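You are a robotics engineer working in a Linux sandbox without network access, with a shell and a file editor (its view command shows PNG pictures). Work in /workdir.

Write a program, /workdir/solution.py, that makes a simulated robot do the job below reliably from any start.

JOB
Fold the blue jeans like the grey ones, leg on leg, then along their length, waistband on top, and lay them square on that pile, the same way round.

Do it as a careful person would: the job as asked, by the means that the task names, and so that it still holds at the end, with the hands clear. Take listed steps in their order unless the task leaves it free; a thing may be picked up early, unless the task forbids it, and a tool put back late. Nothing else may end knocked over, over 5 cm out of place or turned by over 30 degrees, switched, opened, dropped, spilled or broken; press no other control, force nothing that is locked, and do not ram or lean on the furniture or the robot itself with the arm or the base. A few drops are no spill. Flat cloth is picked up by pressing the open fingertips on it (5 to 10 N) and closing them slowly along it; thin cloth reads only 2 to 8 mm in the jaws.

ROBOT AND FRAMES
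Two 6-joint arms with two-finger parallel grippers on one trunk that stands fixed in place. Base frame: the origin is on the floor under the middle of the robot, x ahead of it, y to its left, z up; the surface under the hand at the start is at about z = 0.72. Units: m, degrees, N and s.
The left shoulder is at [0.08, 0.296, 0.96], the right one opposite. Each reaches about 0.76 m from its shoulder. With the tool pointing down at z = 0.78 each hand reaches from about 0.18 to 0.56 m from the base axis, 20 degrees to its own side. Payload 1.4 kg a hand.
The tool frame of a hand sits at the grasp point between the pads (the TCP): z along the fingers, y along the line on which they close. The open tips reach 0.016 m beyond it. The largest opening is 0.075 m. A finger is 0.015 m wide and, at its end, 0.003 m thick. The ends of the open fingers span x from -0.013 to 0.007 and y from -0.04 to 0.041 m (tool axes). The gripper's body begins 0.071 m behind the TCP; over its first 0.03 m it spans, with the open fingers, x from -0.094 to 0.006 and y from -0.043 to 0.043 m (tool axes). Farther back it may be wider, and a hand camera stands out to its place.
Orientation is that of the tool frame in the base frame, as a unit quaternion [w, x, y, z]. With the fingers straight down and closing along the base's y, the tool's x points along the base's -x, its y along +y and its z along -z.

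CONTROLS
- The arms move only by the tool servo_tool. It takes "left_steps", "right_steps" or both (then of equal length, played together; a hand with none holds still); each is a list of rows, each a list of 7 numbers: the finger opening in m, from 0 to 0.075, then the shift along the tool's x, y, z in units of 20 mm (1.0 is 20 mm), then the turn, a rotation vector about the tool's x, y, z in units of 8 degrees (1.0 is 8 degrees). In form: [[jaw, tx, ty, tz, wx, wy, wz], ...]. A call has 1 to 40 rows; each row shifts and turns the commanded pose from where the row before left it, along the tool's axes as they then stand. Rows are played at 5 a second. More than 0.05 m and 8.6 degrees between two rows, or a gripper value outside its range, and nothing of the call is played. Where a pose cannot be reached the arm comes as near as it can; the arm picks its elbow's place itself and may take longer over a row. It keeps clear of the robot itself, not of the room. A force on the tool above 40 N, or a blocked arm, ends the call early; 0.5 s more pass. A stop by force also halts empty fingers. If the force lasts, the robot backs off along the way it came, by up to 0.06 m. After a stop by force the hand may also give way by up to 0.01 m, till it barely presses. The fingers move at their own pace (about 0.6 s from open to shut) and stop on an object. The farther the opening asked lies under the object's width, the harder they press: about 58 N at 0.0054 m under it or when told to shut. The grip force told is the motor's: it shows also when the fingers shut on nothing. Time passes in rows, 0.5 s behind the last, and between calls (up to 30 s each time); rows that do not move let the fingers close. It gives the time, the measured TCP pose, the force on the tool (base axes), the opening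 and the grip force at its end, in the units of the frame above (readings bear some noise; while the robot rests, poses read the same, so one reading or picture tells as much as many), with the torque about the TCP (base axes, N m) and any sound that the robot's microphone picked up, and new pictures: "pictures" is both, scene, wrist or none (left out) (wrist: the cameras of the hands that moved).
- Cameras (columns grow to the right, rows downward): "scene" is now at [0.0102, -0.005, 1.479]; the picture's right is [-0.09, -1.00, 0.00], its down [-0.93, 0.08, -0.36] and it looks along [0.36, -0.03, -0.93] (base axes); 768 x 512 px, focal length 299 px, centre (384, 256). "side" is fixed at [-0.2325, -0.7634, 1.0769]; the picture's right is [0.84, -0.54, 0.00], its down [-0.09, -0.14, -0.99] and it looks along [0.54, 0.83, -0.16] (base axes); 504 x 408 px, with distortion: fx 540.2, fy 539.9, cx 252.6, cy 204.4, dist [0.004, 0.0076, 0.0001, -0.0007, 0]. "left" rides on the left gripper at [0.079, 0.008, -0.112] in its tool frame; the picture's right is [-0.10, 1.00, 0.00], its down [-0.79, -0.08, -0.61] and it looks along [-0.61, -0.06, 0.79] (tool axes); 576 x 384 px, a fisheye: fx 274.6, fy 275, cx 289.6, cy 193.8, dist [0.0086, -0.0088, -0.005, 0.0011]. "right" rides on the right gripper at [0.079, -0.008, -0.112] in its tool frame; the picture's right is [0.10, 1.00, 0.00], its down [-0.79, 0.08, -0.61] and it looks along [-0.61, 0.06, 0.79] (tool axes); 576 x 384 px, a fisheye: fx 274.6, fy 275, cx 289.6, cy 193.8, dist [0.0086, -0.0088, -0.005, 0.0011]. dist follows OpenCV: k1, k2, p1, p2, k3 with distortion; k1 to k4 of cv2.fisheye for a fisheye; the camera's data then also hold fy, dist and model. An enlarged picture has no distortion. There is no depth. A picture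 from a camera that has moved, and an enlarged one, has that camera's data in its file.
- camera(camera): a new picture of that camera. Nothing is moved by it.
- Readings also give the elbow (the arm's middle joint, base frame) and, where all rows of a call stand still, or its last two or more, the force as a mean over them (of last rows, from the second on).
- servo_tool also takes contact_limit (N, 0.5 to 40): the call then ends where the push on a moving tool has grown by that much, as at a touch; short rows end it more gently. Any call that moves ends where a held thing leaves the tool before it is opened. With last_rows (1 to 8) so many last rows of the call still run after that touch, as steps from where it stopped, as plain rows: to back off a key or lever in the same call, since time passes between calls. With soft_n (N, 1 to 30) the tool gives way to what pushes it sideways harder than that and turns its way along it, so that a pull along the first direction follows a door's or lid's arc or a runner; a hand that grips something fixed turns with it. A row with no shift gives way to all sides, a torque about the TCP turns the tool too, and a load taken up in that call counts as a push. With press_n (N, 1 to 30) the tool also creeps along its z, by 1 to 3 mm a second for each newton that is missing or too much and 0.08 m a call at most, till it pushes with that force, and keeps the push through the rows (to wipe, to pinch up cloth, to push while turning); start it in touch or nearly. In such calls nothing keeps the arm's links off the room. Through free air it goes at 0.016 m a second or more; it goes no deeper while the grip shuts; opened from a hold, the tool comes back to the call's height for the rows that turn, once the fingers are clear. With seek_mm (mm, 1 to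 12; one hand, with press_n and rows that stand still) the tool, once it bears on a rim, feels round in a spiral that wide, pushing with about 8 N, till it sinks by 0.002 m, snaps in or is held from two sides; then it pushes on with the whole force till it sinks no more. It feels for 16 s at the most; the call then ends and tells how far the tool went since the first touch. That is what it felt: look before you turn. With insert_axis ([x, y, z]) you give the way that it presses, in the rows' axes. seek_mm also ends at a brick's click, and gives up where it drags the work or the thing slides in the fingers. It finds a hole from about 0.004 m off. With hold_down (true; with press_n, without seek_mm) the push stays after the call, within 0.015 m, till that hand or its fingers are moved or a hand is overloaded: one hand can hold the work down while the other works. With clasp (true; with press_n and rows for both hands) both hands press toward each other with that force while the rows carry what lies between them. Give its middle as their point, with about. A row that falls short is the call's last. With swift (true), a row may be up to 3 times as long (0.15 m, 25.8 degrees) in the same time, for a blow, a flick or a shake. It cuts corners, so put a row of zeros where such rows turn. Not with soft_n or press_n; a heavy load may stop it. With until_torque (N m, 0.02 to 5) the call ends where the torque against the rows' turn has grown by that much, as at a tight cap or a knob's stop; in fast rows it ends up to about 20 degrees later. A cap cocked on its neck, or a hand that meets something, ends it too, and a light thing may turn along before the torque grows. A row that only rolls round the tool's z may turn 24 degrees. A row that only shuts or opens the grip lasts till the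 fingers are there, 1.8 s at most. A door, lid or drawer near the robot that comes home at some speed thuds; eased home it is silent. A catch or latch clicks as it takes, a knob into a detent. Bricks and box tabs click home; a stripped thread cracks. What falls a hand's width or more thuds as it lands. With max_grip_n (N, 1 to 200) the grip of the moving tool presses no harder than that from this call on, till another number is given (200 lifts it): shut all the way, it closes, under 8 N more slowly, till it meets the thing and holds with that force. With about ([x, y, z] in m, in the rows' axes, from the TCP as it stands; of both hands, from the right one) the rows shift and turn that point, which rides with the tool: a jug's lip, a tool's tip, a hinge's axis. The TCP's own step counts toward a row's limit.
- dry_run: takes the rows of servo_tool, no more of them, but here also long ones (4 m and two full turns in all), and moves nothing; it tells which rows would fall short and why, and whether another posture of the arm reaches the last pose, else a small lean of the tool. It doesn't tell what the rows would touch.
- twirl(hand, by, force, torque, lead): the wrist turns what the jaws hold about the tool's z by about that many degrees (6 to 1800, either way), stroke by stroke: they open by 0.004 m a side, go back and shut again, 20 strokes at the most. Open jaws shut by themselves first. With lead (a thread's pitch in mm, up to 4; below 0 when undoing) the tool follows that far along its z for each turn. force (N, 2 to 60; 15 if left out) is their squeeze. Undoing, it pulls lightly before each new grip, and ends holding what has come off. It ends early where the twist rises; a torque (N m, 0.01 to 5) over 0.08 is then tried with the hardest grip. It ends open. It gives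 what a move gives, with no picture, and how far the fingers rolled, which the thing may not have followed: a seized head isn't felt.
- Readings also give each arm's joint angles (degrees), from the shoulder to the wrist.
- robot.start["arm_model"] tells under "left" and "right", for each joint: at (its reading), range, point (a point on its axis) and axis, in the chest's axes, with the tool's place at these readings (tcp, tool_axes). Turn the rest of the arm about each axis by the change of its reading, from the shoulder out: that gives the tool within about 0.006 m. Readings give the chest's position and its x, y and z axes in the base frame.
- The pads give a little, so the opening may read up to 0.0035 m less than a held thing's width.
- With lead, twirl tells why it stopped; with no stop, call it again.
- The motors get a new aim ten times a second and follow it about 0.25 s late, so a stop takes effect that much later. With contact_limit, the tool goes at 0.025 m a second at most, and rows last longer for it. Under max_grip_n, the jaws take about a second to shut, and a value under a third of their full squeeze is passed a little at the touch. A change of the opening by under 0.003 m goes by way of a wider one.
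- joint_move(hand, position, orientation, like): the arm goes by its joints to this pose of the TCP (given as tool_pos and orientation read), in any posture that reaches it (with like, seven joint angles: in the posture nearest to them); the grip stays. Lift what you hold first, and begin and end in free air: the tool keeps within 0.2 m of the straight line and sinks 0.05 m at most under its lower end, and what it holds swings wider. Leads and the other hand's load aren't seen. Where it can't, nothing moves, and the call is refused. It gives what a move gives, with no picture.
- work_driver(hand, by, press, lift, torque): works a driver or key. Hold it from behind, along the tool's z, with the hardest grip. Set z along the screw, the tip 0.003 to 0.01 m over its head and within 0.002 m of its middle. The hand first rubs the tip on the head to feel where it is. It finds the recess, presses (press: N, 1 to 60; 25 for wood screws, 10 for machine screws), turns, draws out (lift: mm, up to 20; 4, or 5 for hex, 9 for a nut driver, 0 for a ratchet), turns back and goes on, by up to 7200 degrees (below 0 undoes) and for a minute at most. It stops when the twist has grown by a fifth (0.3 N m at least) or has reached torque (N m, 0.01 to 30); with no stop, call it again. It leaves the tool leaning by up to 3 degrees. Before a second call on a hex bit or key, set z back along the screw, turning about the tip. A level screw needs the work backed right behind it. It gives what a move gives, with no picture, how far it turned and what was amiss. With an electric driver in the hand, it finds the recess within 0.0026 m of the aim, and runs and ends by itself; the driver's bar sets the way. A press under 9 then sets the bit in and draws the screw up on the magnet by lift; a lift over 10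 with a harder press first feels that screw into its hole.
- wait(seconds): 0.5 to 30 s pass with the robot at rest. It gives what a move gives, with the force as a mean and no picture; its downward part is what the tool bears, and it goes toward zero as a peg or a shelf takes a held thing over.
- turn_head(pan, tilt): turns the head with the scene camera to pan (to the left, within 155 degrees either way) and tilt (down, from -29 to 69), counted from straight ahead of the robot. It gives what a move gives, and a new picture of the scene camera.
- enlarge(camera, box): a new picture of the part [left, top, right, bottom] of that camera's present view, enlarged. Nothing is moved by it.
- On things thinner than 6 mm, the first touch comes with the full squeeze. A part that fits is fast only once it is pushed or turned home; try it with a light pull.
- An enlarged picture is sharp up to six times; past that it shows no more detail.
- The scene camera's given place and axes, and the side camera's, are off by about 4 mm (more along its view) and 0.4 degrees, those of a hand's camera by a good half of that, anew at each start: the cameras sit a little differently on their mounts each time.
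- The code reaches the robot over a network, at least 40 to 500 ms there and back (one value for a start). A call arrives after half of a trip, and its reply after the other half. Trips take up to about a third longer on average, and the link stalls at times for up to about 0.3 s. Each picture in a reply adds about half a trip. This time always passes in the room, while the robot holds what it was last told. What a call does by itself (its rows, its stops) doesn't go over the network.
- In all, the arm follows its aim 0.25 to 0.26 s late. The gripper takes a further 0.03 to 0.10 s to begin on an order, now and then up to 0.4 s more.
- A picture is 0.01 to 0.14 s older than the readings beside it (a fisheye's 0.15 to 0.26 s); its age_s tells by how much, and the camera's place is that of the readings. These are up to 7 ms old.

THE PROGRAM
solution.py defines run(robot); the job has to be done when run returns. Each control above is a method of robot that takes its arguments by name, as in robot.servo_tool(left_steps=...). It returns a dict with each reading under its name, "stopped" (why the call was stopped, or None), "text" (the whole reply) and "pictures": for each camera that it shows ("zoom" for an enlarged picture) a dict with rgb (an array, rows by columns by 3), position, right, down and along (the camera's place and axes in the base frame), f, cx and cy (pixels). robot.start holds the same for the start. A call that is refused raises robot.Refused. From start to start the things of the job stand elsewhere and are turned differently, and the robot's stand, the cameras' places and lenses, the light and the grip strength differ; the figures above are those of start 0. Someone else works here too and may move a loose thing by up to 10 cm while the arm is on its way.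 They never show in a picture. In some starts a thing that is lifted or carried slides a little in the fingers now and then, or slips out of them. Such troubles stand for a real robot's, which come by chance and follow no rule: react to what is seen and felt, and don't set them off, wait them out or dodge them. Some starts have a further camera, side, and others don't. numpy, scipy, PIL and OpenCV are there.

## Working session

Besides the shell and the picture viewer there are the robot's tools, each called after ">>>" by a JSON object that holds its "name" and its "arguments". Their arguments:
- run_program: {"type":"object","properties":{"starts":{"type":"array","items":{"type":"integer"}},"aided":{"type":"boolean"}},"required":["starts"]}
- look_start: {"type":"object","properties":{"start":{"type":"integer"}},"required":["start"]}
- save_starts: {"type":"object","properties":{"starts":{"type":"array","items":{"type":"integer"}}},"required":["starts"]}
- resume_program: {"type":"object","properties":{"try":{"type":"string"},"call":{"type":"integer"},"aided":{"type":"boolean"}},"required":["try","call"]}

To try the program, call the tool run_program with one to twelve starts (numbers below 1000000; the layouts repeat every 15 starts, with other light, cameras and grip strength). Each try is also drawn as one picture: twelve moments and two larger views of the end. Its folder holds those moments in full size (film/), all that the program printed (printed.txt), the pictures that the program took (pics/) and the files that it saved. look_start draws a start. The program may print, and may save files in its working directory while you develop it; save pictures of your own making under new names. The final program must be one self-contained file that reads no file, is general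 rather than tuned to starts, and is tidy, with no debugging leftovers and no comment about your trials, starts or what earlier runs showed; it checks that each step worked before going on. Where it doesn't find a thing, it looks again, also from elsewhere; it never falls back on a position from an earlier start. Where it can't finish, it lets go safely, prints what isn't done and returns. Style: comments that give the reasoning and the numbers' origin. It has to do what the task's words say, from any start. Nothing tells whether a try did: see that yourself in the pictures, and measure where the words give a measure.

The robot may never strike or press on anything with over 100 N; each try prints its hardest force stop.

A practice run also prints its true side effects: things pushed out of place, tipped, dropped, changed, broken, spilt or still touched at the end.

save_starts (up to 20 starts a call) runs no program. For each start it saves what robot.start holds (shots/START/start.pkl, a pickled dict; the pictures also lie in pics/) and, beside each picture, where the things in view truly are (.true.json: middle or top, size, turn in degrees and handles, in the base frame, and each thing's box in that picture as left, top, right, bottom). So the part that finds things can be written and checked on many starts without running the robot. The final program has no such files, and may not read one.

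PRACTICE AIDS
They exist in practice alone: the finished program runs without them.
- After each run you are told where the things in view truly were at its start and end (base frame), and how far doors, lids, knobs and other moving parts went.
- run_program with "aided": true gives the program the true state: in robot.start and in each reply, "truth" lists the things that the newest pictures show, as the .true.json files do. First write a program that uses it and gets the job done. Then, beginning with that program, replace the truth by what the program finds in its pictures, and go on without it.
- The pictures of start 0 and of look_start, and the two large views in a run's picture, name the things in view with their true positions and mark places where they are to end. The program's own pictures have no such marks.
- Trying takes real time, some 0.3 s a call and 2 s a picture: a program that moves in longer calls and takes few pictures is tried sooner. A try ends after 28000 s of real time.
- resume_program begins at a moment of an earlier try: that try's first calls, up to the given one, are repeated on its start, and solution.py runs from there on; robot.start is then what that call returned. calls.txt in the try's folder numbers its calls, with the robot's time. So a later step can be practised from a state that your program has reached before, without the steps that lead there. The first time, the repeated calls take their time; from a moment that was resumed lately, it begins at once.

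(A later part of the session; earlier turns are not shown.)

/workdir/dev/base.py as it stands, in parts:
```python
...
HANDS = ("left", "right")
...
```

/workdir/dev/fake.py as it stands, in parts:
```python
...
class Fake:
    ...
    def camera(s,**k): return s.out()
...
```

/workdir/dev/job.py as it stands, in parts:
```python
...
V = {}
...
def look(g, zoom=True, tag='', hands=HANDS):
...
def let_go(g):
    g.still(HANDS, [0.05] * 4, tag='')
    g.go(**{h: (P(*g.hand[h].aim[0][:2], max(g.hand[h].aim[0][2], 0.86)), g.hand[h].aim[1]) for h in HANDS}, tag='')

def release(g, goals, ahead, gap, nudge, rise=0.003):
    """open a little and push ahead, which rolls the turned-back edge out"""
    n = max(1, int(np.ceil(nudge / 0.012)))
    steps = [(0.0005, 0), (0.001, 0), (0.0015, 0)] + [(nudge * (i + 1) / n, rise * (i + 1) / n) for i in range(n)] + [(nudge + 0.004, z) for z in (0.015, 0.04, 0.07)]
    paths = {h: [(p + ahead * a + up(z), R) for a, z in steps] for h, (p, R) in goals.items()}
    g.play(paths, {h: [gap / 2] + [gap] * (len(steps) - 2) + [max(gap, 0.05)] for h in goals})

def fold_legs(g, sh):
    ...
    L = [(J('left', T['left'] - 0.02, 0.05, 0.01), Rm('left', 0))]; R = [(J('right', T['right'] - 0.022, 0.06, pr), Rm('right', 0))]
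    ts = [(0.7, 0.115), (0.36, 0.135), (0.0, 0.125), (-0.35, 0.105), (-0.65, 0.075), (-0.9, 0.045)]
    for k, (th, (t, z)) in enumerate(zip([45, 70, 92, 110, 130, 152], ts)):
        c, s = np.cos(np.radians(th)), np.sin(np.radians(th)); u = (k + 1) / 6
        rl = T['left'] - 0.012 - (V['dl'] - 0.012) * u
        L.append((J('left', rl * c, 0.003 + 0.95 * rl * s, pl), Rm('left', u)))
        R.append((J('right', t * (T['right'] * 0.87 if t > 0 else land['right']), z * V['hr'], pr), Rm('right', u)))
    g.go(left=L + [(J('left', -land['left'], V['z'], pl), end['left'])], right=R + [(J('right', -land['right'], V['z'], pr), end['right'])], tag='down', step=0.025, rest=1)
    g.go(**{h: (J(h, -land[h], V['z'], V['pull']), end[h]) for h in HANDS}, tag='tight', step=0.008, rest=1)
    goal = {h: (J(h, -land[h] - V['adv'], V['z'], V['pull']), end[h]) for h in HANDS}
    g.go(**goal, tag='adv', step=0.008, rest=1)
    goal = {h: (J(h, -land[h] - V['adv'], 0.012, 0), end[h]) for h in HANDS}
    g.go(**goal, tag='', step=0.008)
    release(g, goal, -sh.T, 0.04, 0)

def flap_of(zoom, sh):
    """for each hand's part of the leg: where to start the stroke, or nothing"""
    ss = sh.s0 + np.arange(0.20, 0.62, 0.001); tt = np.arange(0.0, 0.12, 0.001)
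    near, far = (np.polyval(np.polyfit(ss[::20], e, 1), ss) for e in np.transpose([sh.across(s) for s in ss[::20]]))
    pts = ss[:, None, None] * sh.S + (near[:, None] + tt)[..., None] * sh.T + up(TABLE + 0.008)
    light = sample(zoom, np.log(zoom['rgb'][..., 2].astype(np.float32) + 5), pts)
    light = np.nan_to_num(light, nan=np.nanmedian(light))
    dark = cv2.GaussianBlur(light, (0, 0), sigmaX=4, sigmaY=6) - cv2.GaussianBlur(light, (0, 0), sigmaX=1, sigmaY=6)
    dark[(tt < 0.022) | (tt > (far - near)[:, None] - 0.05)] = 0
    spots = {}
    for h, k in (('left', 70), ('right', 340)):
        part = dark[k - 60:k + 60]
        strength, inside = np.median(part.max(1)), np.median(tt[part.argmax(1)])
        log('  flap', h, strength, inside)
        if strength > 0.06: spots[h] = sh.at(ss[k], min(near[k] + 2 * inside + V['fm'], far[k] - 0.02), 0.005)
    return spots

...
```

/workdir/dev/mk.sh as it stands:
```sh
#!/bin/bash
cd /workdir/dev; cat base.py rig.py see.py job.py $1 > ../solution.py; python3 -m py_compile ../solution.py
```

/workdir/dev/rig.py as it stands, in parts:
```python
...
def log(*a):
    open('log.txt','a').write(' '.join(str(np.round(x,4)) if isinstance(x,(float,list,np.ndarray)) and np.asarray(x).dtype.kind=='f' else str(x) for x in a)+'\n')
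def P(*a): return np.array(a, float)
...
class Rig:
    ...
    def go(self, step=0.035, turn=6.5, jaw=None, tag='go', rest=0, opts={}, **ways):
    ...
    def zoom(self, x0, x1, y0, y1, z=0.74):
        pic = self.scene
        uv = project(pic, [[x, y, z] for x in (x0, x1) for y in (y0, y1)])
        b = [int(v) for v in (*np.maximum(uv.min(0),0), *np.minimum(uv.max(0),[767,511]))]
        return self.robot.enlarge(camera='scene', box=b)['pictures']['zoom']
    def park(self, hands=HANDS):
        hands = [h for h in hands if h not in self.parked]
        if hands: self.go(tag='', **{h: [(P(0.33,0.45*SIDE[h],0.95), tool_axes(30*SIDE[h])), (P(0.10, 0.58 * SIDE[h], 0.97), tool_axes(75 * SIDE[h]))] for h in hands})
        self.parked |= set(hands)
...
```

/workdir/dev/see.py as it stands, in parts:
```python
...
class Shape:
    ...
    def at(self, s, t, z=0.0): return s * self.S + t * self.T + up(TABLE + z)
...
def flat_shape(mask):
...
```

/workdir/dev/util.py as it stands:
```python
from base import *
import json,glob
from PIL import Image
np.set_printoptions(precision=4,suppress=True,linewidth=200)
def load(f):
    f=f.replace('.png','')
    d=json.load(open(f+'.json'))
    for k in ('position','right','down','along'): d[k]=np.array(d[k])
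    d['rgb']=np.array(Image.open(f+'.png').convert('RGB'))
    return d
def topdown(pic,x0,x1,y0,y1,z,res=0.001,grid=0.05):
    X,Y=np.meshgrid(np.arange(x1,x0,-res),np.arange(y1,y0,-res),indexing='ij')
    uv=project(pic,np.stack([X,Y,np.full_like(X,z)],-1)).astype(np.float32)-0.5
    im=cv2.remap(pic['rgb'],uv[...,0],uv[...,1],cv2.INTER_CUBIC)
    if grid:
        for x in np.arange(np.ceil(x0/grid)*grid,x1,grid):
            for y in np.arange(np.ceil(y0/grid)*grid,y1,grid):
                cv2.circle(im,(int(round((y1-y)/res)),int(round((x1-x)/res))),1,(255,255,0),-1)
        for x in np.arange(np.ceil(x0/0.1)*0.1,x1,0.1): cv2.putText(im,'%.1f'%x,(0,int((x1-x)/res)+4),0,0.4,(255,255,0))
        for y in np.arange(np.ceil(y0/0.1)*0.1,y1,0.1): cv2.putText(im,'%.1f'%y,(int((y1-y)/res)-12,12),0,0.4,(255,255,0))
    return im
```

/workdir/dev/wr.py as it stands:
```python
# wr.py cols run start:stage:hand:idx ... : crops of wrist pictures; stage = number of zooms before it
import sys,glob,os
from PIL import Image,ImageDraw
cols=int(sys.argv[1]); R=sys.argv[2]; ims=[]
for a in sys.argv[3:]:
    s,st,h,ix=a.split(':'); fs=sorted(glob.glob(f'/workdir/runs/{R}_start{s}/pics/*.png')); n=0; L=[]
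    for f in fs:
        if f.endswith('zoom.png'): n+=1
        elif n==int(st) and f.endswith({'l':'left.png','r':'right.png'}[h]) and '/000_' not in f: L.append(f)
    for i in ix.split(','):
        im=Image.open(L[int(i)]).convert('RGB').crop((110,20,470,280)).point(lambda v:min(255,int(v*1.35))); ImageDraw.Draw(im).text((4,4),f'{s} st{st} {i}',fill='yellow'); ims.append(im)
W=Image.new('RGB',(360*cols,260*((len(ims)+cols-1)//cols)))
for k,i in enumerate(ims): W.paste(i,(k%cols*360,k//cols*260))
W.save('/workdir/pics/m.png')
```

```bash
cd /workdir/dev; for i in 13 14 15 16 17 18 19 20; do echo "=== exp$i"; grep -E "V|Grip|end_grip|for " exp$i.py | cut -c1-330; done; python3 grid.py 026 0 3 0.0016
```

```text
=== exp13
    E={h:sh.at(sh.s0+S[h],sh.mid+edge(S[h]),0.003) for h in HANDS}
    R0={h:reach(g,h,E[h],tool_axes(Y[h]),Y[h],20) for h in HANDS}
    g.unpark(); g.go(**{h:(E[h]+up(0.05),R0[h]) for h in HANDS},jaw=0.05,tag='')
    for k in range(13):
        Q={h:dict(inset=rng.choice([0.007,0.011,0.015]),f=rng.choice([3,5,8,11]),roll=rng.choice([-5,0,0,5])) for h in HANDS}
        at={h:E[h]-heading(Y[h])*Q[h]['inset'] for h in HANDS}; R={h:turned(R0[h],heading(Y[h]),Q[h]['roll']) for h in HANDS}
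        for h in HANDS: g.hand[h].jaw=jaw
        r=g.play({h:[(at[h]+up(z),R[h]) for z in (0.03,0.022,0.014,0.006,0,0,0,0)] for h in HANDS},None,{h:[up(-a*Q[h]['f']) for a in (0,0,0,0,0,0.6,1,1)] for h in HANDS},pictures='wrist')
        e={h:edge_ahead(r['pictures'][h],g.tip(h)[0],heading(Y[h])) for h in HANDS}; F={h:r[h+'_force'][2] for h in HANDS}; TQ={h:float(np.dot(r[h+'_ft_torque'],heading(Y[h]))) for h in HANDS}
        for h in HANDS: E[h]=E[h]+heading(Y[h])*np.clip(e[h]-Q[h]['inset'],-0.02,0.02)*(0.9 if k==0 else 0.6)
        w=w2={h:-1 for h in HANDS}
            r=g.play({h:[(at[h]+up(-0.0005*(i%2==0)),turned(R[h],heading(Y[h]),wig*np.sin(i*np.pi/2)*(1-a))) for i,a in enumerate(u)] for h in HANDS},{h:list(jaw*(1-u)) for h in HANDS})
            w={h:r[h+'_gripper_width'] for h in HANDS}
            r=g.play({h:[(at[h]+up(z),R[h]) for z in (0.01,0.03,0.04)] for h in HANDS},None,{h:[up(0)]*3 for h in HANDS})
            w2={h:r[h+'_gripper_width'] for h in HANDS}
            g.play({h:[(at[h]+up(z),R[h]) for z in (0.02,0.005,0,0.001,0,0.001,0,0.001)] for h in HANDS},{h:[0,0,0,jaw*.3,jaw*.6,jaw*.9,jaw,jaw] for h in HANDS},{h:[up(-f) for f in (0,0,2,2,2,2,2,0)] for h in HANDS})
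        for h in HANDS: log('T',k,h[0],jaw,speed,wig,Q[h]['f'],Q[h]['roll'],'%.4f'%e[h],F[h],'%.2f'%TQ[h],w[h],w2[h])
    g.go(**{h:(E[h]+up(0.06),R0[h]) for h in HANDS},tag='')
=== exp14
    for yaw in (0,60,90,110):
        for roll in (0,30):
            for pitch in (15,0,-10,-20):
                rows=[hand.row((P(x,-0.3,0.73)-TIP*R[:,2],R)) for x in xs]
=== exp15
    V.update(sl=0.085,inset=0.010,dl=0.04,dr=0.04,yend=1,endslack=0.008,z=0.012,nudge=0.035,open=0.02,gain=1,
    V.update({0:{},1:dict(open=0.012,dh=0.02),2:dict(),3:dict(nudge=0.05,oh=0.015),4:dict(z=0.008,nh=0.05,dw=0.028),5:dict(open=0.03,dc=0.045),7:dict(yend=0,dh=0.03),8:dict(),9:dict(dl=0.03,dr=0.03,nudge=0.025,dc=0.045),11:dict(z=0.018,zh=0.02),13:dict(inset=0.008,dh=0.018),14:dict(sl=0.075,dw=0.028)}.get(k,{}))
        log('hems',round(sh.length,3),round(sh.head,1),[np.ptp(sh.across(sh.s0+s)) for s in (0.03,0.1,0.2,0.3,0.45,0.68)]); fold_hems(g,sh,0.54)
    except Again as e: log('GAVE UP',e); g.still(HANDS,[0.05]*3)
=== exp16
    V.update(sl=0.085,inset=0.010,dl=0.015,dr=0.015,endslack=0.008,z=0.012,nudge=0.0,open=0.04,gain=0,to=0.003,YL=90,YR=90,lm=0,pitch=0,
    V.update({0:dict(to=0),1:dict(lm=30,rh=25),3:dict(lm=30,sl=0.04,rh=10),4:dict(YL=60,YR=60),5:dict(YL=0,YR=0,rh=25),6:dict(YL=0,YR=0,z=0.07,rh=35),9:dict(sl=0.06,rh=20),10:dict(YL=0,to=0.0045),11:dict(YL=0,YR=0,pitch=30,rh=20),12:dict(lm=30,sl=0.04,z=0.04,rh=35),13:dict(YL=45,YR=45,lm=20,rh=10),14:dict(YL=0,YR=0,nudge=0.035,o
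        log('hems',round(sh.length,3),round(sh.head,1),[np.ptp(sh.across(sh.s0+s)) for s in (0.03,0.1,0.2,0.3,0.45,0.68)]); fold_hems(g,sh,0.54)
    except Again as e: log('GAVE UP',e); g.still(HANDS,[0.05]*3)
=== exp17
    V.update(sl=0.10,jl=0.05,rl=0,fl=1,inset=0.010,insr=0.010,dr0=0.025,rr=6,slack=0.01,dl=0.04,dr=0.035,z=0.012,YL=45,YR=45,lm=20,
    V.update({0:dict(),1:dict(rl=-3,sroll=3),3:dict(rl=3,YR=90,lm=30,sroll=12),4:dict(jl=0.04,YL=0,YR=0,lm=0),5:dict(rl=-3,YL=0,YR=90,sforce=1),6:dict(sl=0.115,rr=10,sroll=3),8:dict(rl=3),9:dict(sl=0.09,YL=90,YR=90,lm=30,sforce=6),10:dict(rl=-3,fl=0,sl=0.11,rr=3),11:dict(sl=0.115,rl=3,dr0=0.03),13:dict(jl=0.065,sl=0.11,sroll=12)
    except Again as e: log('GAVE UP',e); g.still(HANDS,[0.05]*3)
=== exp18
    V.update(K=12,sl=0.085,jl=0.055,inset=0.010,insr=0.010,dr0=0.028,rr=6,slack=0.01,dl=0.04,dr=0.035,z=0.012,YL=45,YR=45,lm=20,
    V.update({0:{},1:dict(rr=0),2:dict(rc=25),3:dict(rr=0,rc=15),4:dict(dw=0.045),5:dict(rw=17),7:dict(rr=0,dw=0.045,rw=17),8:dict(rr=0),9:dict(rc=25,dc=0.045),11:dict(insr=0.013),13:dict(dc=0.045),14:dict(insr=0.013,rc=15)}.get(k,{}))
        log('hems',round(sh.length,3),round(sh.area,4),round(sh.head,1),[np.ptp(sh.across(sh.s0+s)) for s in (0.03,0.1,0.2,0.3,0.45,0.68)]); fold_hems(g,sh,0.54)
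    except Again as e: log('GAVE UP',e); let_go(g)
=== exp19
    V.update(K=12,dleft=0.03,dright=0.028,ileft=0.011,iright=0.011,jleft=0.05,jright=0.045,sleft=0.005,sright=0.008,rr=6,dl=0.02,dr=0.02,z=0.012,YL=45,YR=45,lm=20,hl=0.9,
    V.update({0:{},1:dict(dl=0.01,dr=0.01),2:dict(YL=80,YR=80),3:dict(dl=0.03),4:dict(YL=80,YR=80,lm=30),5:dict(dleft=0.04,jleft=0.06),7:dict(sleft=0.012,sright=0.012),8:dict(),9:dict(YL=0,YR=0,lm=0),11:dict(ileft=0.008,iright=0.008),13:dict(YL=80,dleft=0.022,dright=0.022),14:dict(sleft=0,sright=0.003)}.get(k,{}))
    except Again as e: log('GAVE UP',e); let_go(g)
=== exp20
    V.update(K=12,sl=0.08,sr=0.036,jaw=0.05,inset=0.010,least=0.0028,dl=0.06,dr=0.05,adv=0.02,z=0.015,YL=45,YR=45,lm=20,pl=0.005,pr=-0.025,pull=0.013,hr=1)
    V.update({0:{},1:dict(pr=-0.04),10:dict(pr=-0.012),3:dict(z=0.025),4:dict(YL=70,YR=80,lm=30),5:dict(YL=0,YR=0,lm=0),7:dict(pr=-0.04,pull=0.02),8:dict(),9:dict(jaw=0.04,sr=0.03),11:dict(sl=0.065),13:dict(hr=0.8),14:dict(pr=-0.055,z=0.02)}.get(k,{}))
    except Again as e: log('GAVE UP',e); let_go(g)
```

View /workdir/pics/m.png

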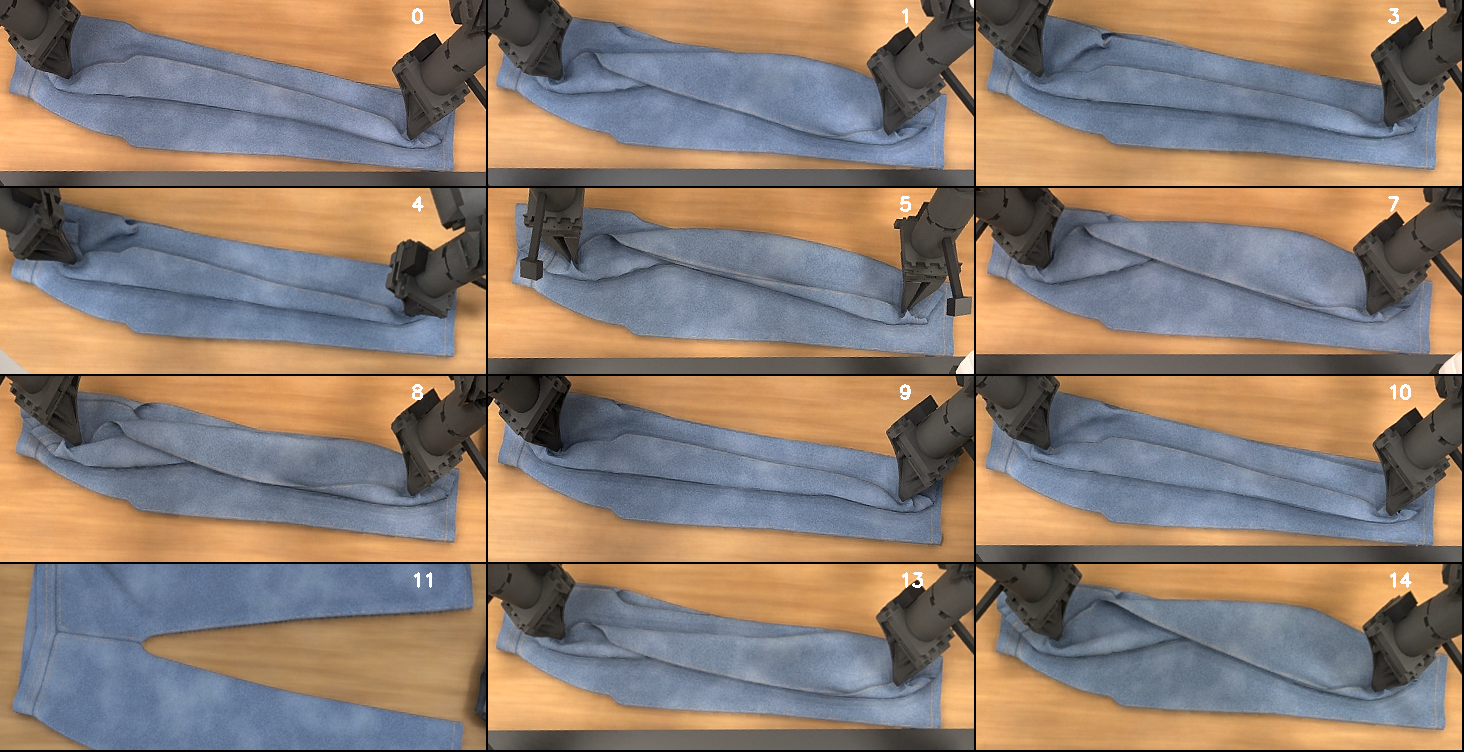

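```bash
cd /workdir/dev; for k in 0 1 2 3 5 7 8 9 10 11 13 14; do echo "== $k"; sed -n '/^legs/,/^adv.*R/p' ../runs/027_start$k/log.txt | grep -E "settle l|  w |off|adv" | cut -c1-125; done; python3 wr.py 4 027 0:0:l:-1 1:0:l:-1 2:0:l:-1 3:0:l:-1 5:0:l:-1 7:0:l:-1 8:0:l:-1 9:0:l:-1 10:0:l:-1 11:0:l:-1 13:0:l:-1 14:0:l:-1
```

```text
== 0
  settle l [0.005  0.0125] F [-1.2 -0.4 11. ] tq 0.19 trim 0.0 err [-1. -2.  1.] lean 20
  settle l [0.     0.0005] F [-4.1  0.9  8.8] tq -0.20 trim -2.3 err [-2. -0.  1.] lean 20
  w ['left', 'right'] [0.0084 0.0038] [8.1 9.7] [0.0033 0.0038] [58.4 58.2]
  off [0.0021 0.0116 0.    ] [-0.0016 -0.0007 -0.    ]
adv    t=30.4 L [0.323 0.293 0.741] err [-0. -9.  1.] [-2. -0.  0.] F [ 4.4 -3.3 -1.8] w 0.0032 
adv    t=30.4 R [ 0.242 -0.274  0.741] err [6. 6. 1.] [ 1. -1. -0.] F [ 3.1  3.4 -3.2] w 0.0037 
== 1
  settle l [0.004  0.0215] F [ 0.7 -0.3  7.5] tq 0.10 trim 0.0 err [-3. -3. -4.] lean 20
  settle l [-0.0035  0.001 ] F [-1.9 -0.6  6.7] tq 0.09 trim -1.2 err [-5. -0. -4.] lean 19
  w ['left', 'right'] [0.0015 0.0077] [6.4 9.8] [0.     0.0044] [39.1  8.2]
  settle l [-0.005 -0.016] F [1.2 0.3 8.3] tq 0.07 trim -2.3 err [-5.  1. -4.] lean 20
  settle l [0.003  0.0035] F [-5.6  0.5  8.6] tq -0.02 trim -3.1 err [-5. -2. -4.] lean 19
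  w ['left'] [0.0044] [8.6] [0.0042] [51.3]
  off [-0.0049  0.0059 -0.    ] [0.0026 0.0066 0.    ]
adv    t=47.1 L [0.312 0.286 0.741] err [ 2. -7.  1.] [-2. -1.  0.] F [ 4.1 -2.7 -2.3] w 0.0042 
adv    t=47.1 R [ 0.24 -0.27  0.74] err [ 4.  5. -0.] [ 1. -1.  0.] F [ 4.5  0.  -2.5] w 0.0044 
== 2
  settle l [ 0.0005 -0.006 ] F [-0.4  0.4 10.5] tq -0.12 trim 0.0 err [-1. -2.  5.] lean 34
  w ['left', 'right'] [0.0028 0.0065] [7.3 9.8] [0.0028 0.0028] [ 5.5 57.5]
  off [-0.0008 -0.0083  0.    ] [0.0134 0.0013 0.    ]
adv    t=32.9 L [0.355 0.102 0.74 ] err [ 5. -5.  0.] [-1. -1.  1.] F [ 5.5 -1.6 -2.4] w 0.0022 
adv    t=32.9 R [ 0.287 -0.451  0.738] err [ 4.  6. -2.] [ 1. -1. -0.] F [ 4.8 -1.4 -2.9] w 0.0028 
== 3
  settle l [-0.0145  0.013 ] F [-2.5 -0.3 11. ] tq 0.22 trim 0.0 err [-2. -1.  6.] lean 34
  settle l [0.0025 0.006 ] F [ 5.1 -0.4 12.4] tq -0.31 trim -2.6 err [-1. -4.  5.] lean 30
  w ['left', 'right'] [0.005  0.0049] [ 7.6 10.5] [0.0029 0.0048] [60.   7.7]
  off [-0.0084  0.0093  0.    ] [-0.001   0.0021  0.    ]
adv    t=31.4 L [0.388 0.302 0.738] err [ 1. -8. -2.] [-2. -0.  0.] F [ 5.7 -2.2 -2.8] w 0.0027 
adv    t=31.4 R [ 0.315 -0.267  0.74 ] err [ 4.  8. -0.] [ 2. -1.  0.] F [ 4.7  2.2 -2.1] w 0.0049 
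== 5
  settle l [ 0.016  -0.0055] F [1.1 1.4 9.6] tq -0.10 trim 0.0 err [-3. -4.  4.] lean 20
  settle l [ 0.003  -0.0035] F [ 4.3 -1.5 12.6] tq 0.12 trim 1.3 err [-1. -2.  4.] lean 20
  w ['left', 'right'] [0.007  0.0021] [9.3 8.7] [0.0062 0.0021] [ 7.  50.9]
  w ['right'] [0.0067] [8.1] [0.0039] [50.7]
  off [ 0.0135 -0.0044  0.    ] [ 0.01    0.0039 -0.    ]
adv    t=41.4 L [0.331 0.215 0.74 ] err [ 2. -6. -0.] [-2. -1. -0.] F [ 4.6 -0.9 -2.7] w 0.006 
adv    t=41.4 R [ 0.248 -0.329  0.74 ] err [3. 6. 0.] [ 1. -1.  0.] F [ 4.5  1.5 -3.2] w 0.0039 
== 7
  settle l [-0.002  0.03 ] F [-0.6 -1.2  8.9] tq 0.12 trim 0.0 err [-3. -3. -3.] lean 20
  settle l [-0.0085 -0.001 ] F [-1.9 -0.3  7.4] tq 0.07 trim -1.4 err [-4. -0. -4.] lean 19
  settle l [-0.0015  0.    ] F [0.7 0.8 7.9] tq 0.16 trim -2.2 err [-4. -1. -4.] lean 20
  w ['left', 'right'] [0.0027 0.0065] [5.7 7.5] [0.0026 0.0034] [ 5.7 51.6]
  settle l [ 0.003  -0.0085] F [-0.8  0.5  8.3] tq 0.02 trim -4.1 err [-5. -2. -4.] lean 20
  settle l [ 0.006  -0.0005] F [-0.3  1.   9.1] tq -0.11 trim -4.3 err [-5. -2. -4.] lean 20
  w ['left'] [0.0062] [7.6] [0.0038] [52.]
  off [-0.0117  0.0115 -0.    ] [-0.0005  0.0044  0.    ]
adv    t=53.1 L [0.313 0.225 0.741] err [ 1. -7.  1.] [-2. -0.  0.] F [ 4.6 -2.7 -2.9] w 0.0037 
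adv    t=53.1 R [ 0.242 -0.339  0.74 ] err [2. 8. 0.] [ 2. -1. -1.] F [ 3.9  0.9 -2.1] w 0.0035 
== 8
  settle l [0.002  0.0295] F [-8.9 -0.8 12.2] tq 0.17 trim 0.0 err [ 3. -4. 13.] lean 39
  settle l [-0.0135  0.    ] F [-5.6 -1.4 11.2] tq 0.13 trim -2.1 err [ 4. -2. 13.] lean 39
  settle l [ 0.0065 -0.004 ] F [ 0.4 -0.9 10.7] tq 0.04 trim -3.6 err [ 1. -0. 11.] lean 37
  settle l [ 0.001  -0.0015] F [-10.    0.3  12.6] tq -0.03 trim -4.0 err [ 1.  0. 12.] lean 39
  w ['left', 'right'] [0.0037 0.009 ] [10.3  5.9] [0.0037 0.0089] [53.4 14. ]
  off [-0.0006  0.0183  0.    ] [ 0.012  -0.0011 -0.    ]
adv    t=42.8 L [0.421 0.338 0.738] err [ 2. -8. -2.] [-2. -0.  0.] F [ 6.6 -0.7 -2.8] w 0.0034 
adv    t=42.8 R [ 0.356 -0.232  0.74 ] err [4. 6. 0.] [ 1. -1. -0.] F [ 5.2  1.2 -2.2] w 0.0025 
== 9
  settle l [-0.013   0.0115] F [ 1.4 -0.3  9.3] tq 0.18 trim 0.0 err [-2. -1. -1.] lean 26
  settle l [-0.0015  0.004 ] F [-3.  -1.   8.2] tq 0.10 trim -2.2 err [-3. -2. -1.] lean 22
  w ['left', 'right'] [0.0063 0.0018] [ 7.2 10.1] [0.0022 0.0018] [53.2 52.9]
  settle l [ 0.0045 -0.0045] F [ 1.5 -1.1 10.1] tq 0.07 trim -3.4 err [-6. -2. -1.] lean 22
  w ['left', 'right'] [0.0058 0.002 ] [8.6 9.6] [0.0054 0.002 ] [ 7.7 53.1]
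  w ['right'] [0.0063] [12.2] [0.0033] [52.9]
  off [-0.0154 -0.0011 -0.    ] [0.0081 0.013  0.    ]
adv    t=67.0 L [0.349 0.26  0.74 ] err [ 2. -6.  0.] [-1. -1. -0.] F [ 4.6 -1.8 -2.5] w 0.0053 
adv    t=67.0 R [ 0.291 -0.288  0.741] err [3. 4. 1.] [ 1. -1. -0.] F [ 3.8  2.  -2.3] w 0.0033 
== 10
  settle l [-0.006  0.003] F [-5.5  0.6  9.9] tq -0.00 trim 0.0 err [-1. -2.  1.] lean 20
  settle l [-0.0035  0.    ] F [ 0.8 -0.1 10.2] tq 0.12 trim 0.0 err [-0. -1.  2.] lean 20
  w ['left', 'right'] [0.0029 0.0043] [9.  9.5] [0.0027 0.0042] [ 6.2 56.8]
  settle l [-0.003 -0.014] F [0.7 0.5 9.6] tq -0.11 trim -1.5 err [-2. -2.  2.] lean 20
  settle l [ 0.004 -0.005] F [-2.7  1.9 11.4] tq 0.00 trim -0.1 err [-3. -2.  1.] lean 19
  w ['left'] [0.0042] [10.1] [0.004] [57.]
  off [-0.0106 -0.0176  0.    ] [-0.0112  0.005  -0.    ]
adv    t=44.8 L [0.322 0.279 0.74 ] err [ 3. -5. -0.] [-1. -1.  0.] F [ 4.1 -1.6 -2.5] w 0.0039 
adv    t=44.8 R [ 0.234 -0.268  0.741] err [2. 2. 1.] [ 1. -1. -0.] F [ 4.2  1.  -3. ] w 0.004 
== 11
  settle l [-0.012 -0.013] F [-0.1  0.8  8.4] tq -0.09 trim 0.0 err [-3. -4. -1.] lean 34
  settle l [-0.001 -0.003] F [-3.  -0.5  9.9] tq 0.03 trim 1.1 err [-3. -2. -2.] lean 31
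  w ['left', 'right'] [0.0068 0.0049] [7.9 6.5] [0.0066 0.0049] [15.5  7.8]
  off [-0.0134 -0.0192 -0.    ] [-0.0049 -0.0079 -0.    ]
adv    t=30.1 L [0.385 0.281 0.74 ] err [ 4. -9.  0.] [-2. -1. -0.] F [ 5.3 -2.  -2.5] w 0.005 
adv    t=30.1 R [ 0.313 -0.265  0.741] err [4. 9. 1.] [ 3. -1.  0.] F [ 4.3  2.4 -3. ] w 0.0048 
== 13
  settle l [-0.0065  0.003 ] F [1.1 0.3 8. ] tq 0.14 trim 0.0 err [-3. -3. -5.] lean 20
  settle l [-0.0035  0.    ] F [0.7 0.1 8.3] tq 0.08 trim -1.6 err [-3.  1. -5.] lean 20
  w ['left', 'right'] [0.0018 0.0064] [ 6.6 10. ] [0.0018 0.0056] [52.3  5.9]
  settle l [ 0.002 -0.004] F [0.7 0.2 9.3] tq -0.11 trim -2.5 err [-5. -3. -5.] lean 19
  w ['left'] [0.0063] [6.7] [0.0058] [5.2]
  off [-0.0099 -0.0065 -0.    ] [ 0.0047 -0.0091  0.    ]
adv    t=43.4 L [0.315 0.283 0.741] err [ 2. -9.  1.] [-2. -1. -0.] F [ 4.9 -2.1 -1.2] w 0.004 
adv    t=43.4 R [ 0.252 -0.275  0.741] err [5. 6. 1.] [ 2. -1. -0.] F [ 4.4  2.9 -3.1] w 0.0035 
== 14
  settle l [-0.0185  0.0005] F [ 0.5 -1.7  7.4] tq 0.15 trim 0.0 err [-3. -1. -3.] lean 30
  settle l [-0.003  -0.0015] F [1.5 0.1 9.6] tq -0.16 trim -1.8 err [-2. -0. -2.] lean 26
  w ['left', 'right'] [0.0048 0.0047] [6.1 8.5] [0.0031 0.0046] [54.1 10.4]
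  off [-0.0194 -0.0072 -0.    ] [-0.01    0.0036 -0.    ]
adv    t=36.9 L [0.349 0.184 0.74 ] err [ 3. -7. -0.] [-2. -1.  0.] F [ 5.2 -0.3 -2.5] w 0.0026 
adv    t=36.9 R [ 0.277 -0.373  0.74 ] err [ 4.  6. -0.] [ 1. -1.  1.] F [ 4.2 -0.2 -2.3] w 0.0045 
```

View /workdir/pics/m.png

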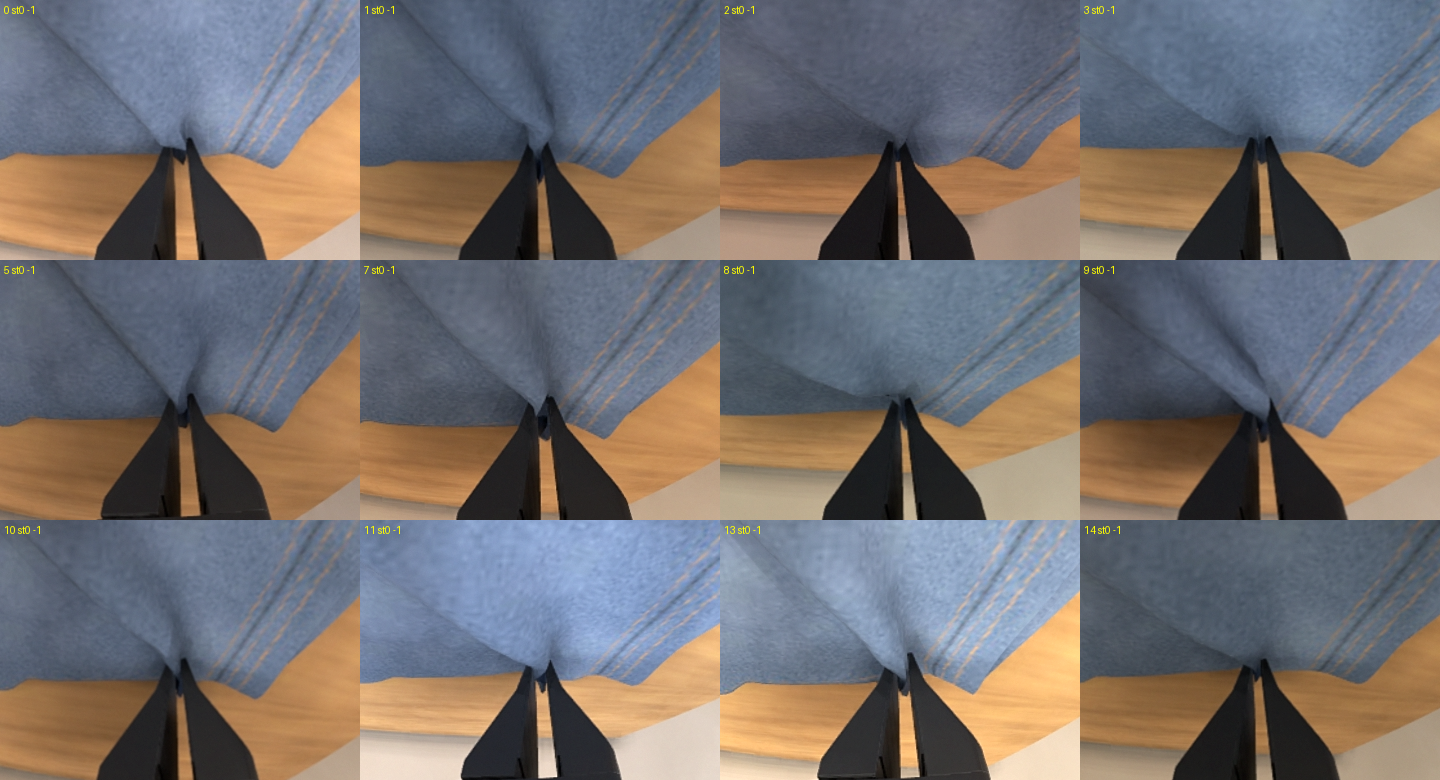

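```bash
cd /workdir/dev; ls ../runs/025_start0/pics | grep zoom.png; python3 grid.py 025 -1 3 0.0018; sed -n '/^def fold_legs/,/^def /p' ../runs/025_start0/solution.py | cut -c1-260
```

```text
015_zoom.png
024_zoom.png
def fold_legs(g, sh):
    spot = lambda s, t, z=0.003: sh.at(sh.s0 + s, sh.mid + t, z)
    yaw = sh.head + 90
    grips = {}
    for h, sign in (('left', -1), ('right', 1)):
        t = sh.across(sh.s0 + 0.02 if sign < 0 else sh.s1 - 0.025)[1] - sh.mid
        end = sh.along(sh.mid + t - 0.02)[int(sign > 0)] - sh.s0
        edges = [(spot(end - sign * 0.02, t), sh.T, 0.004), (spot(end, t - 0.025), sign * sh.S, 0.005)]
        grips[h] = Grip(spot(end - sign * V['d' + h], t - V['i' + h]), sign * sh.S, lambda p, h=h: reach(g, h, p, tool_axes(yaw, 20, yaw), yaw, 24)[0],
                        edges, V['j' + h], V['rr'], squeeze=3, least=0.0012)
    pinch(g, grips)
    S = {h: q.centre(1) @ sh.S - sh.s0 for h, q in grips.items()}; T = {h: q.centre(1) @ sh.T - sh.mid for h, q in grips.items()}
    log('  off', grips['left'].offset, grips['right'].offset)
    J = lambda h, t, z: spot(S[h] + SIDE[h] * V['s' + h], t, z) + grips[h].offset
    land = {'left': T['left'] - V['dl'], 'right': T['right'] - V['dr']}
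    end = {h: reach(g, h, J(h, -land[h], 0.01), tool_axes(y, V['lm'], -90 * SIDE[h]), 0)[0] for h, y in (('left', yaw - V['YL']), ('right', yaw + V['YR']))}
    R0 = {h: g.hand[h].aim[1] for h in HANDS}
    Rm = lambda h, u: blend((0, R0[h]), (0, end[h]), min(1, u * 1.3))[1]
    L = [(J('left', T['left'] - 0.018, 0.045), Rm('left', 0))]; R = [(J('right', T['right'] - 0.022, 0.06), Rm('right', 0))]
    ts = [(0.7, 0.115), (0.36, 0.135), (0.0, 0.125), (-0.35, 0.105), (-0.65, 0.075), (-0.9, 0.045)]
    for k, (th, (t, z)) in enumerate(zip([45, 70, 92, 110, 130, 152], ts)):
        c, s = np.cos(np.radians(th)), np.sin(np.radians(th)); u = (k + 1) / 6
        rl = T['left'] - 0.012 - (V['dl'] - 0.012) * u
        L.append((J('left', rl * c, 0.003 + V['hl'] * rl * s), Rm('left', u)))
        R.append((J('right', t * (T['right'] * 0.87 if t > 0 else land['right']), z), Rm('right', u)))
    goal = {h: (J(h, -land[h], V['z']), end[h]) for h in HANDS}
    r = g.go(left=L + [goal['left']], right=R + [goal['right']], tag='down', step=0.025, rest=1, opts=dict(pictures='both'))
    release(g, goal, -sh.T, 0.04, 0)
    for sl, tl, sr, tr in V['strokes']:
        g.zoom(0.15, 0.65, sh.at(sh.s1, 0)[1] - 0.1, sh.at(sh.s0, 0)[1] + 0.1) if tl < 0.06 else 0
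        spread(g, {'left': spot(sl, -tl, 0.008) + grips['left'].offset, 'right': spot(sr, -tr, 0.008) + grips['right'].offset}, -sh.T)

def spread(g, spots, way):
```

View /workdir/pics/m.png

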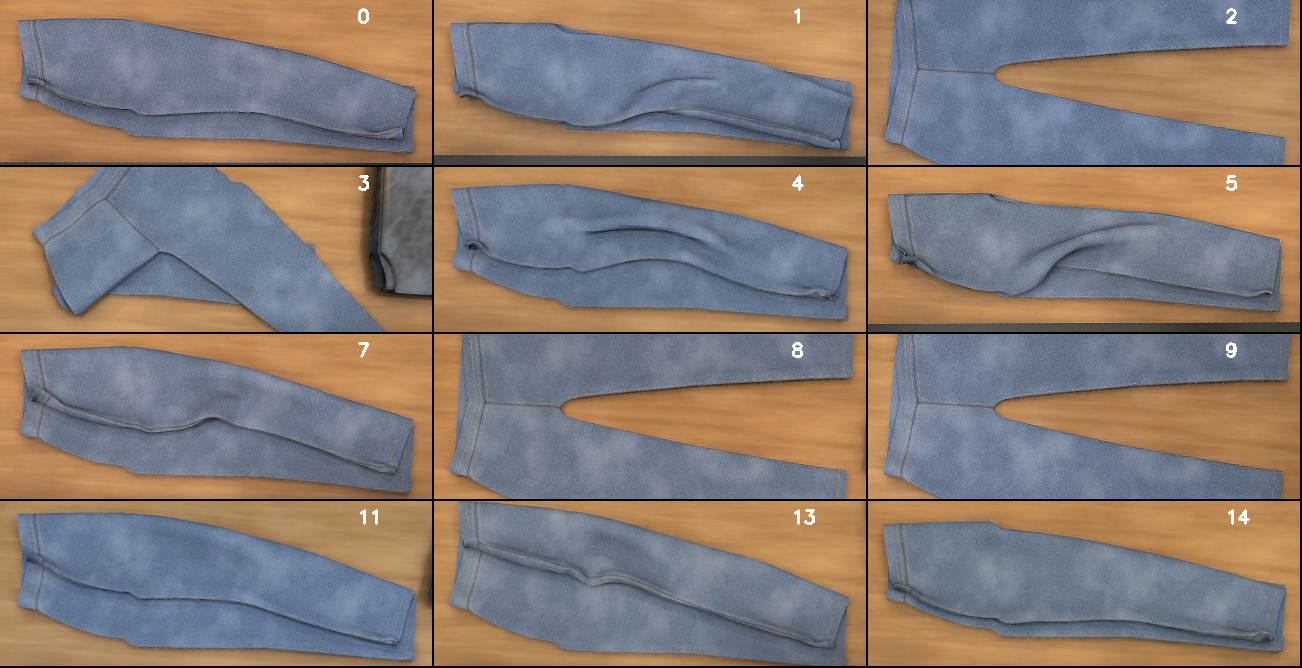

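```bash
cd /workdir/dev; cp job.py job_027.py; python3 - <<'E'
s=open('job.py').read()
old=s[s.index("    g.go(**{h: (J(h, -land[h], V['z'], V['pull']), end[h]) for h in HANDS}, tag='tight'"):s.index("def flap_of")]
new='''    snap = lambda: g.zoom(*(sh.at(sh.s0 + 0.36, sh.mid)[0] + P(-0.27, 0.08)), *(sh.at(sh.s0 + 0.36, sh.mid)[1] + P(-0.41, 0.41)))
    snap()
    g.go(**{h: (J(h, -land[h], V['zt'], V['pull']), end[h]) for h in HANDS}, tag='tight', step=0.008, rest=1)
    snap()
    rl = land['left'] + V['adv']; th = np.radians(V['th']); p2 = V['p2']
    arc = lambda a: {'left': (J('left', -rl * np.cos(th * a), 0.015 + rl * np.sin(th * a), p2), end['left']),
                     'right': (J('right', -land['right'] - V['adv'] + V['rb'] * (1 - np.cos(th * a)), 0.015 + V['rz'] * np.sin(th * a), p2), end['right'])}
    steps = [arc(a) for a in (0.4, 0.7, 1, 1, 0.7, 0.4, 0.08)]
    g.go(**{h: [p[h] for p in steps] for h in HANDS}, tag='rehang', step=0.02, rest=1)
    snap()
    goal = {h: (J(h, -land[h] - V['adv'], 0.012, 0), end[h]) for h in HANDS}
    g.go(**goal, tag='', step=0.008)
    release(g, goal, -sh.T, 0.04, 0)

'''
open('job.py','w').write(s.replace(old,new))
E
cat > key.py <<'E'
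PILES={0:(.358,-.507),1:(.349,-.503),2:(.398,-.686),3:(.408,-.523),4:(.423,-.393),5:(.375,-.574),6:(.413,-.549),7:(.364,-.58),8:(.506,-.446),9:(.381,-.554),10:(.405,-.505),11:(.466,-.465),12:(.393,-.493),13:(.382,-.49),14:(.394,-.619)}
def layout(r):
    c=[t['centre'] for t in r.get('truth',[]) if 'grey' in t['name']]
    if not c: return -1
    c=max(c,key=lambda c:c[2])
    return min(PILES,key=lambda k:np.hypot(PILES[k][0]-c[0],PILES[k][1]-c[1]))
E
cat > exp22.py <<'E'
def run(robot):
    import warnings; warnings.simplefilter('ignore')
    g=Rig(robot)
    robot.turn_head(pan=-5,tilt=60); g.park()
    k=layout(robot.camera(camera='scene')); log('layout',k)
    V.update(K=12,sl=0.08,sr=0.036,jaw=0.05,inset=0.010,ez=0.006,least=0.0028,dl=0.06,dr=0.05,adv=0.018,z=0.02,YL=45,YR=45,lm=20,pl=0.005,pr=-0.04,pull=0.013,hr=0.85,
             zt=0.02,th=60,p2=0.008,rb=0.1,rz=0.10)
    V.update([dict(),dict(pr=-0.02,pull=0.025,zt=0.035,hr=1,p2=0.013),dict(pr=-0.06,th=75,rz=0.11)][k%3])
    v=look(g,False,'flat'); sh=flat_shape(v.blue)
    try:
        log('legs'); fold_legs(g,sh)
    except Again as e: log('GAVE UP',e); let_go(g)
    look(g,tag='end')
E
sed -i 's/job.py \$1/job.py key.py $1/' mk.sh; ./mk.sh exp22.py; python3 fake.py 0 4; grep -c '!!' log.txt; rm log.txt
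```

```text
start 0 time 38 calls 20
start 4 time 38 calls 20
0
```

>>> {"name": "run_program", "arguments": {"starts": [105,106,107,108,109,110,111,112,114,115,116,119], "aided": true}}

```text
start 105: the program ran to its end; ended at 54 s after 29 calls; force stops 0; side effects: none; picture: runs/028_start105/film.png
truly, at the start (base frame, m): blue jeans middle [0.417, 0.023, 0.724]; folded grey jeans middle [0.358, -0.507, 0.76], turned -88.0 degrees
truly, at the end (base frame, m): blue jeans middle [0.296, 0.028, 0.729]; folded grey jeans middle [0.358, -0.507, 0.76], turned -88.0 degrees; folded grey jeans middle [0.366, -0.505, 0.733], turned -91.0 degrees; gold baseball topper middle [0.191, -0.952, 0.763], turned 45.0 degrees

start 106: the program ran to its end; ended at 53 s after 29 calls; force stops 0; side effects: none; picture: runs/028_start106/film.png
truly, at the start (base frame, m): blue jeans middle [0.417, 0.023, 0.724]
truly, at the end (base frame, m): blue jeans middle [0.29, 0.025, 0.729]; folded grey jeans middle [0.349, -0.503, 0.76], turned -76.0 degrees; folded grey jeans middle [0.357, -0.5, 0.733], turned -79.0 degrees; gold baseball topper middle [0.191, -0.952, 0.763], turned 45.0 degrees

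start 107: the program ran to its end; ended at 50 s after 24 calls; force stops 0; side effects: none; picture: runs/028_start107/film.png
truly, at the start (base frame, m): blue jeans middle [0.452, -0.154, 0.724]
truly, at the end (base frame, m): blue jeans middle [0.333, -0.142, 0.729]; folded grey jeans middle [0.398, -0.686, 0.76], turned -96.0 degrees; folded grey jeans middle [0.406, -0.686, 0.733], turned -98.0 degrees

start 108: the program ran to its end; ended at 93 s after 40 calls; force stops 0; side effects: none; picture: runs/028_start108/film.png
truly, at the start (base frame, m): blue jeans middle [0.487, 0.023, 0.724]; folded grey jeans middle [0.408, -0.523, 0.76], turned -92.0 degrees; folded grey jeans middle [0.416, -0.522, 0.733], turned -95.0 degrees
truly, at the end (base frame, m): blue jeans middle [0.373, 0.035, 0.729]; folded grey jeans middle [0.408, -0.523, 0.76], turned -92.0 degrees; folded grey jeans middle [0.416, -0.522, 0.733], turned -95.0 degrees

start 109: the program ran to its end; ended at 52 s after 24 calls; force stops 0; side effects: none; picture: runs/028_start109/film.png
truly, at the start (base frame, m): blue jeans middle [0.452, 0.129, 0.724]
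truly, at the end (base frame, m): blue jeans middle [0.329, 0.136, 0.729]; gold baseball topper middle [0.226, -0.846, 0.763], turned 45.0 degrees; gold acorn nut middle [0.322, -0.842, 0.74], turned 45.0 degrees; folded grey jeans middle [0.423, -0.394, 0.76], turned -100.0 degrees

start 110: the program ran to its end; ended at 43 s after 22 calls; force stops 0; side effects: none; picture: runs/028_start110/film.png
truly, at the start (base frame, m): blue jeans middle [0.417, -0.048, 0.724]
truly, at the end (base frame, m): blue jeans middle [0.3, -0.033, 0.729]; folded grey jeans middle [0.375, -0.574, 0.76], turned -112.0 degrees; folded grey jeans middle [0.383, -0.576, 0.733], turned -115.0 degrees

start 111: the program ran to its end; ended at 61 s after 29 calls; force stops 0; side effects: none; picture: runs/028_start111/film.png
truly, at the start (base frame, m): blue jeans middle [0.452, -0.012, 0.724]; folded grey jeans middle [0.413, -0.549, 0.76], turned -87.0 degrees; folded grey jeans middle [0.421, -0.548, 0.733], turned -89.0 degrees
truly, at the end (base frame, m): blue jeans middle [0.334, -0.003, 0.729]; folded grey jeans middle [0.413, -0.549, 0.76], turned -87.0 degrees; folded grey jeans middle [0.421, -0.548, 0.733], turned -89.0 degrees

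start 112: the program ran to its end; ended at 54 s after 29 calls; force stops 0; side effects: none; picture: runs/028_start112/film.png
truly, at the start (base frame, m): blue jeans middle [0.417, -0.047, 0.724]
truly, at the end (base frame, m): blue jeans middle [0.29, -0.04, 0.729]; folded grey jeans middle [0.364, -0.58, 0.76], turned -100.0 degrees; folded grey jeans middle [0.372, -0.581, 0.733], turned -103.0 degrees

start 114: the program ran to its end; ended at 56 s after 29 calls; force stops 0; side effects: none; picture: runs/028_start114/film.png
truly, at the start (base frame, m): blue jeans middle [0.452, -0.012, 0.724]
truly, at the end (base frame, m): blue jeans middle [0.326, -0.008, 0.73]; folded grey jeans middle [0.381, -0.554, 0.76], turned -91.0 degrees; folded grey jeans middle [0.389, -0.553, 0.733], turned -94.0 degrees

start 115: the program ran to its end; ended at 69 s after 36 calls; force stops 0; side effects: none; picture: runs/028_start115/film.png
truly, at the start (base frame, m): blue jeans middle [0.417, 0.023, 0.724]
truly, at the end (base frame, m): blue jeans middle [0.305, 0.036, 0.728]; folded grey jeans middle [0.405, -0.505, 0.76], turned -108.0 degrees; folded grey jeans middle [0.413, -0.507, 0.733], turned -110.0 degrees; gold baseball topper middle [0.191, -0.952, 0.763], turned 45.0 degrees

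start 116: the program ran to its end; ended at 63 s after 33 calls; force stops 0; side effects: none; picture: runs/028_start116/film.png
truly, at the start (base frame, m): blue jeans middle [0.487, 0.023, 0.724]; folded grey jeans middle [0.466, -0.465, 0.76], turned -111.0 degrees; folded grey jeans middle [0.474, -0.467, 0.733], turned -114.0 degrees
truly, at the end (base frame, m): blue jeans middle [0.367, 0.027, 0.729]; folded grey jeans middle [0.466, -0.465, 0.76], turned -111.0 degrees

start 119: the program ran to its end; ended at 48 s after 22 calls; force stops 0; side effects: none; picture: runs/028_start119/film.png
truly, at the start (base frame, m): blue jeans middle [0.452, -0.083, 0.724]
truly, at the end (base frame, m): blue jeans middle [0.332, -0.071, 0.729]; folded grey jeans middle [0.394, -0.619, 0.76], turned -93.0 degrees; folded grey jeans middle [0.402, -0.618, 0.733], turned -95.0 degrees
```

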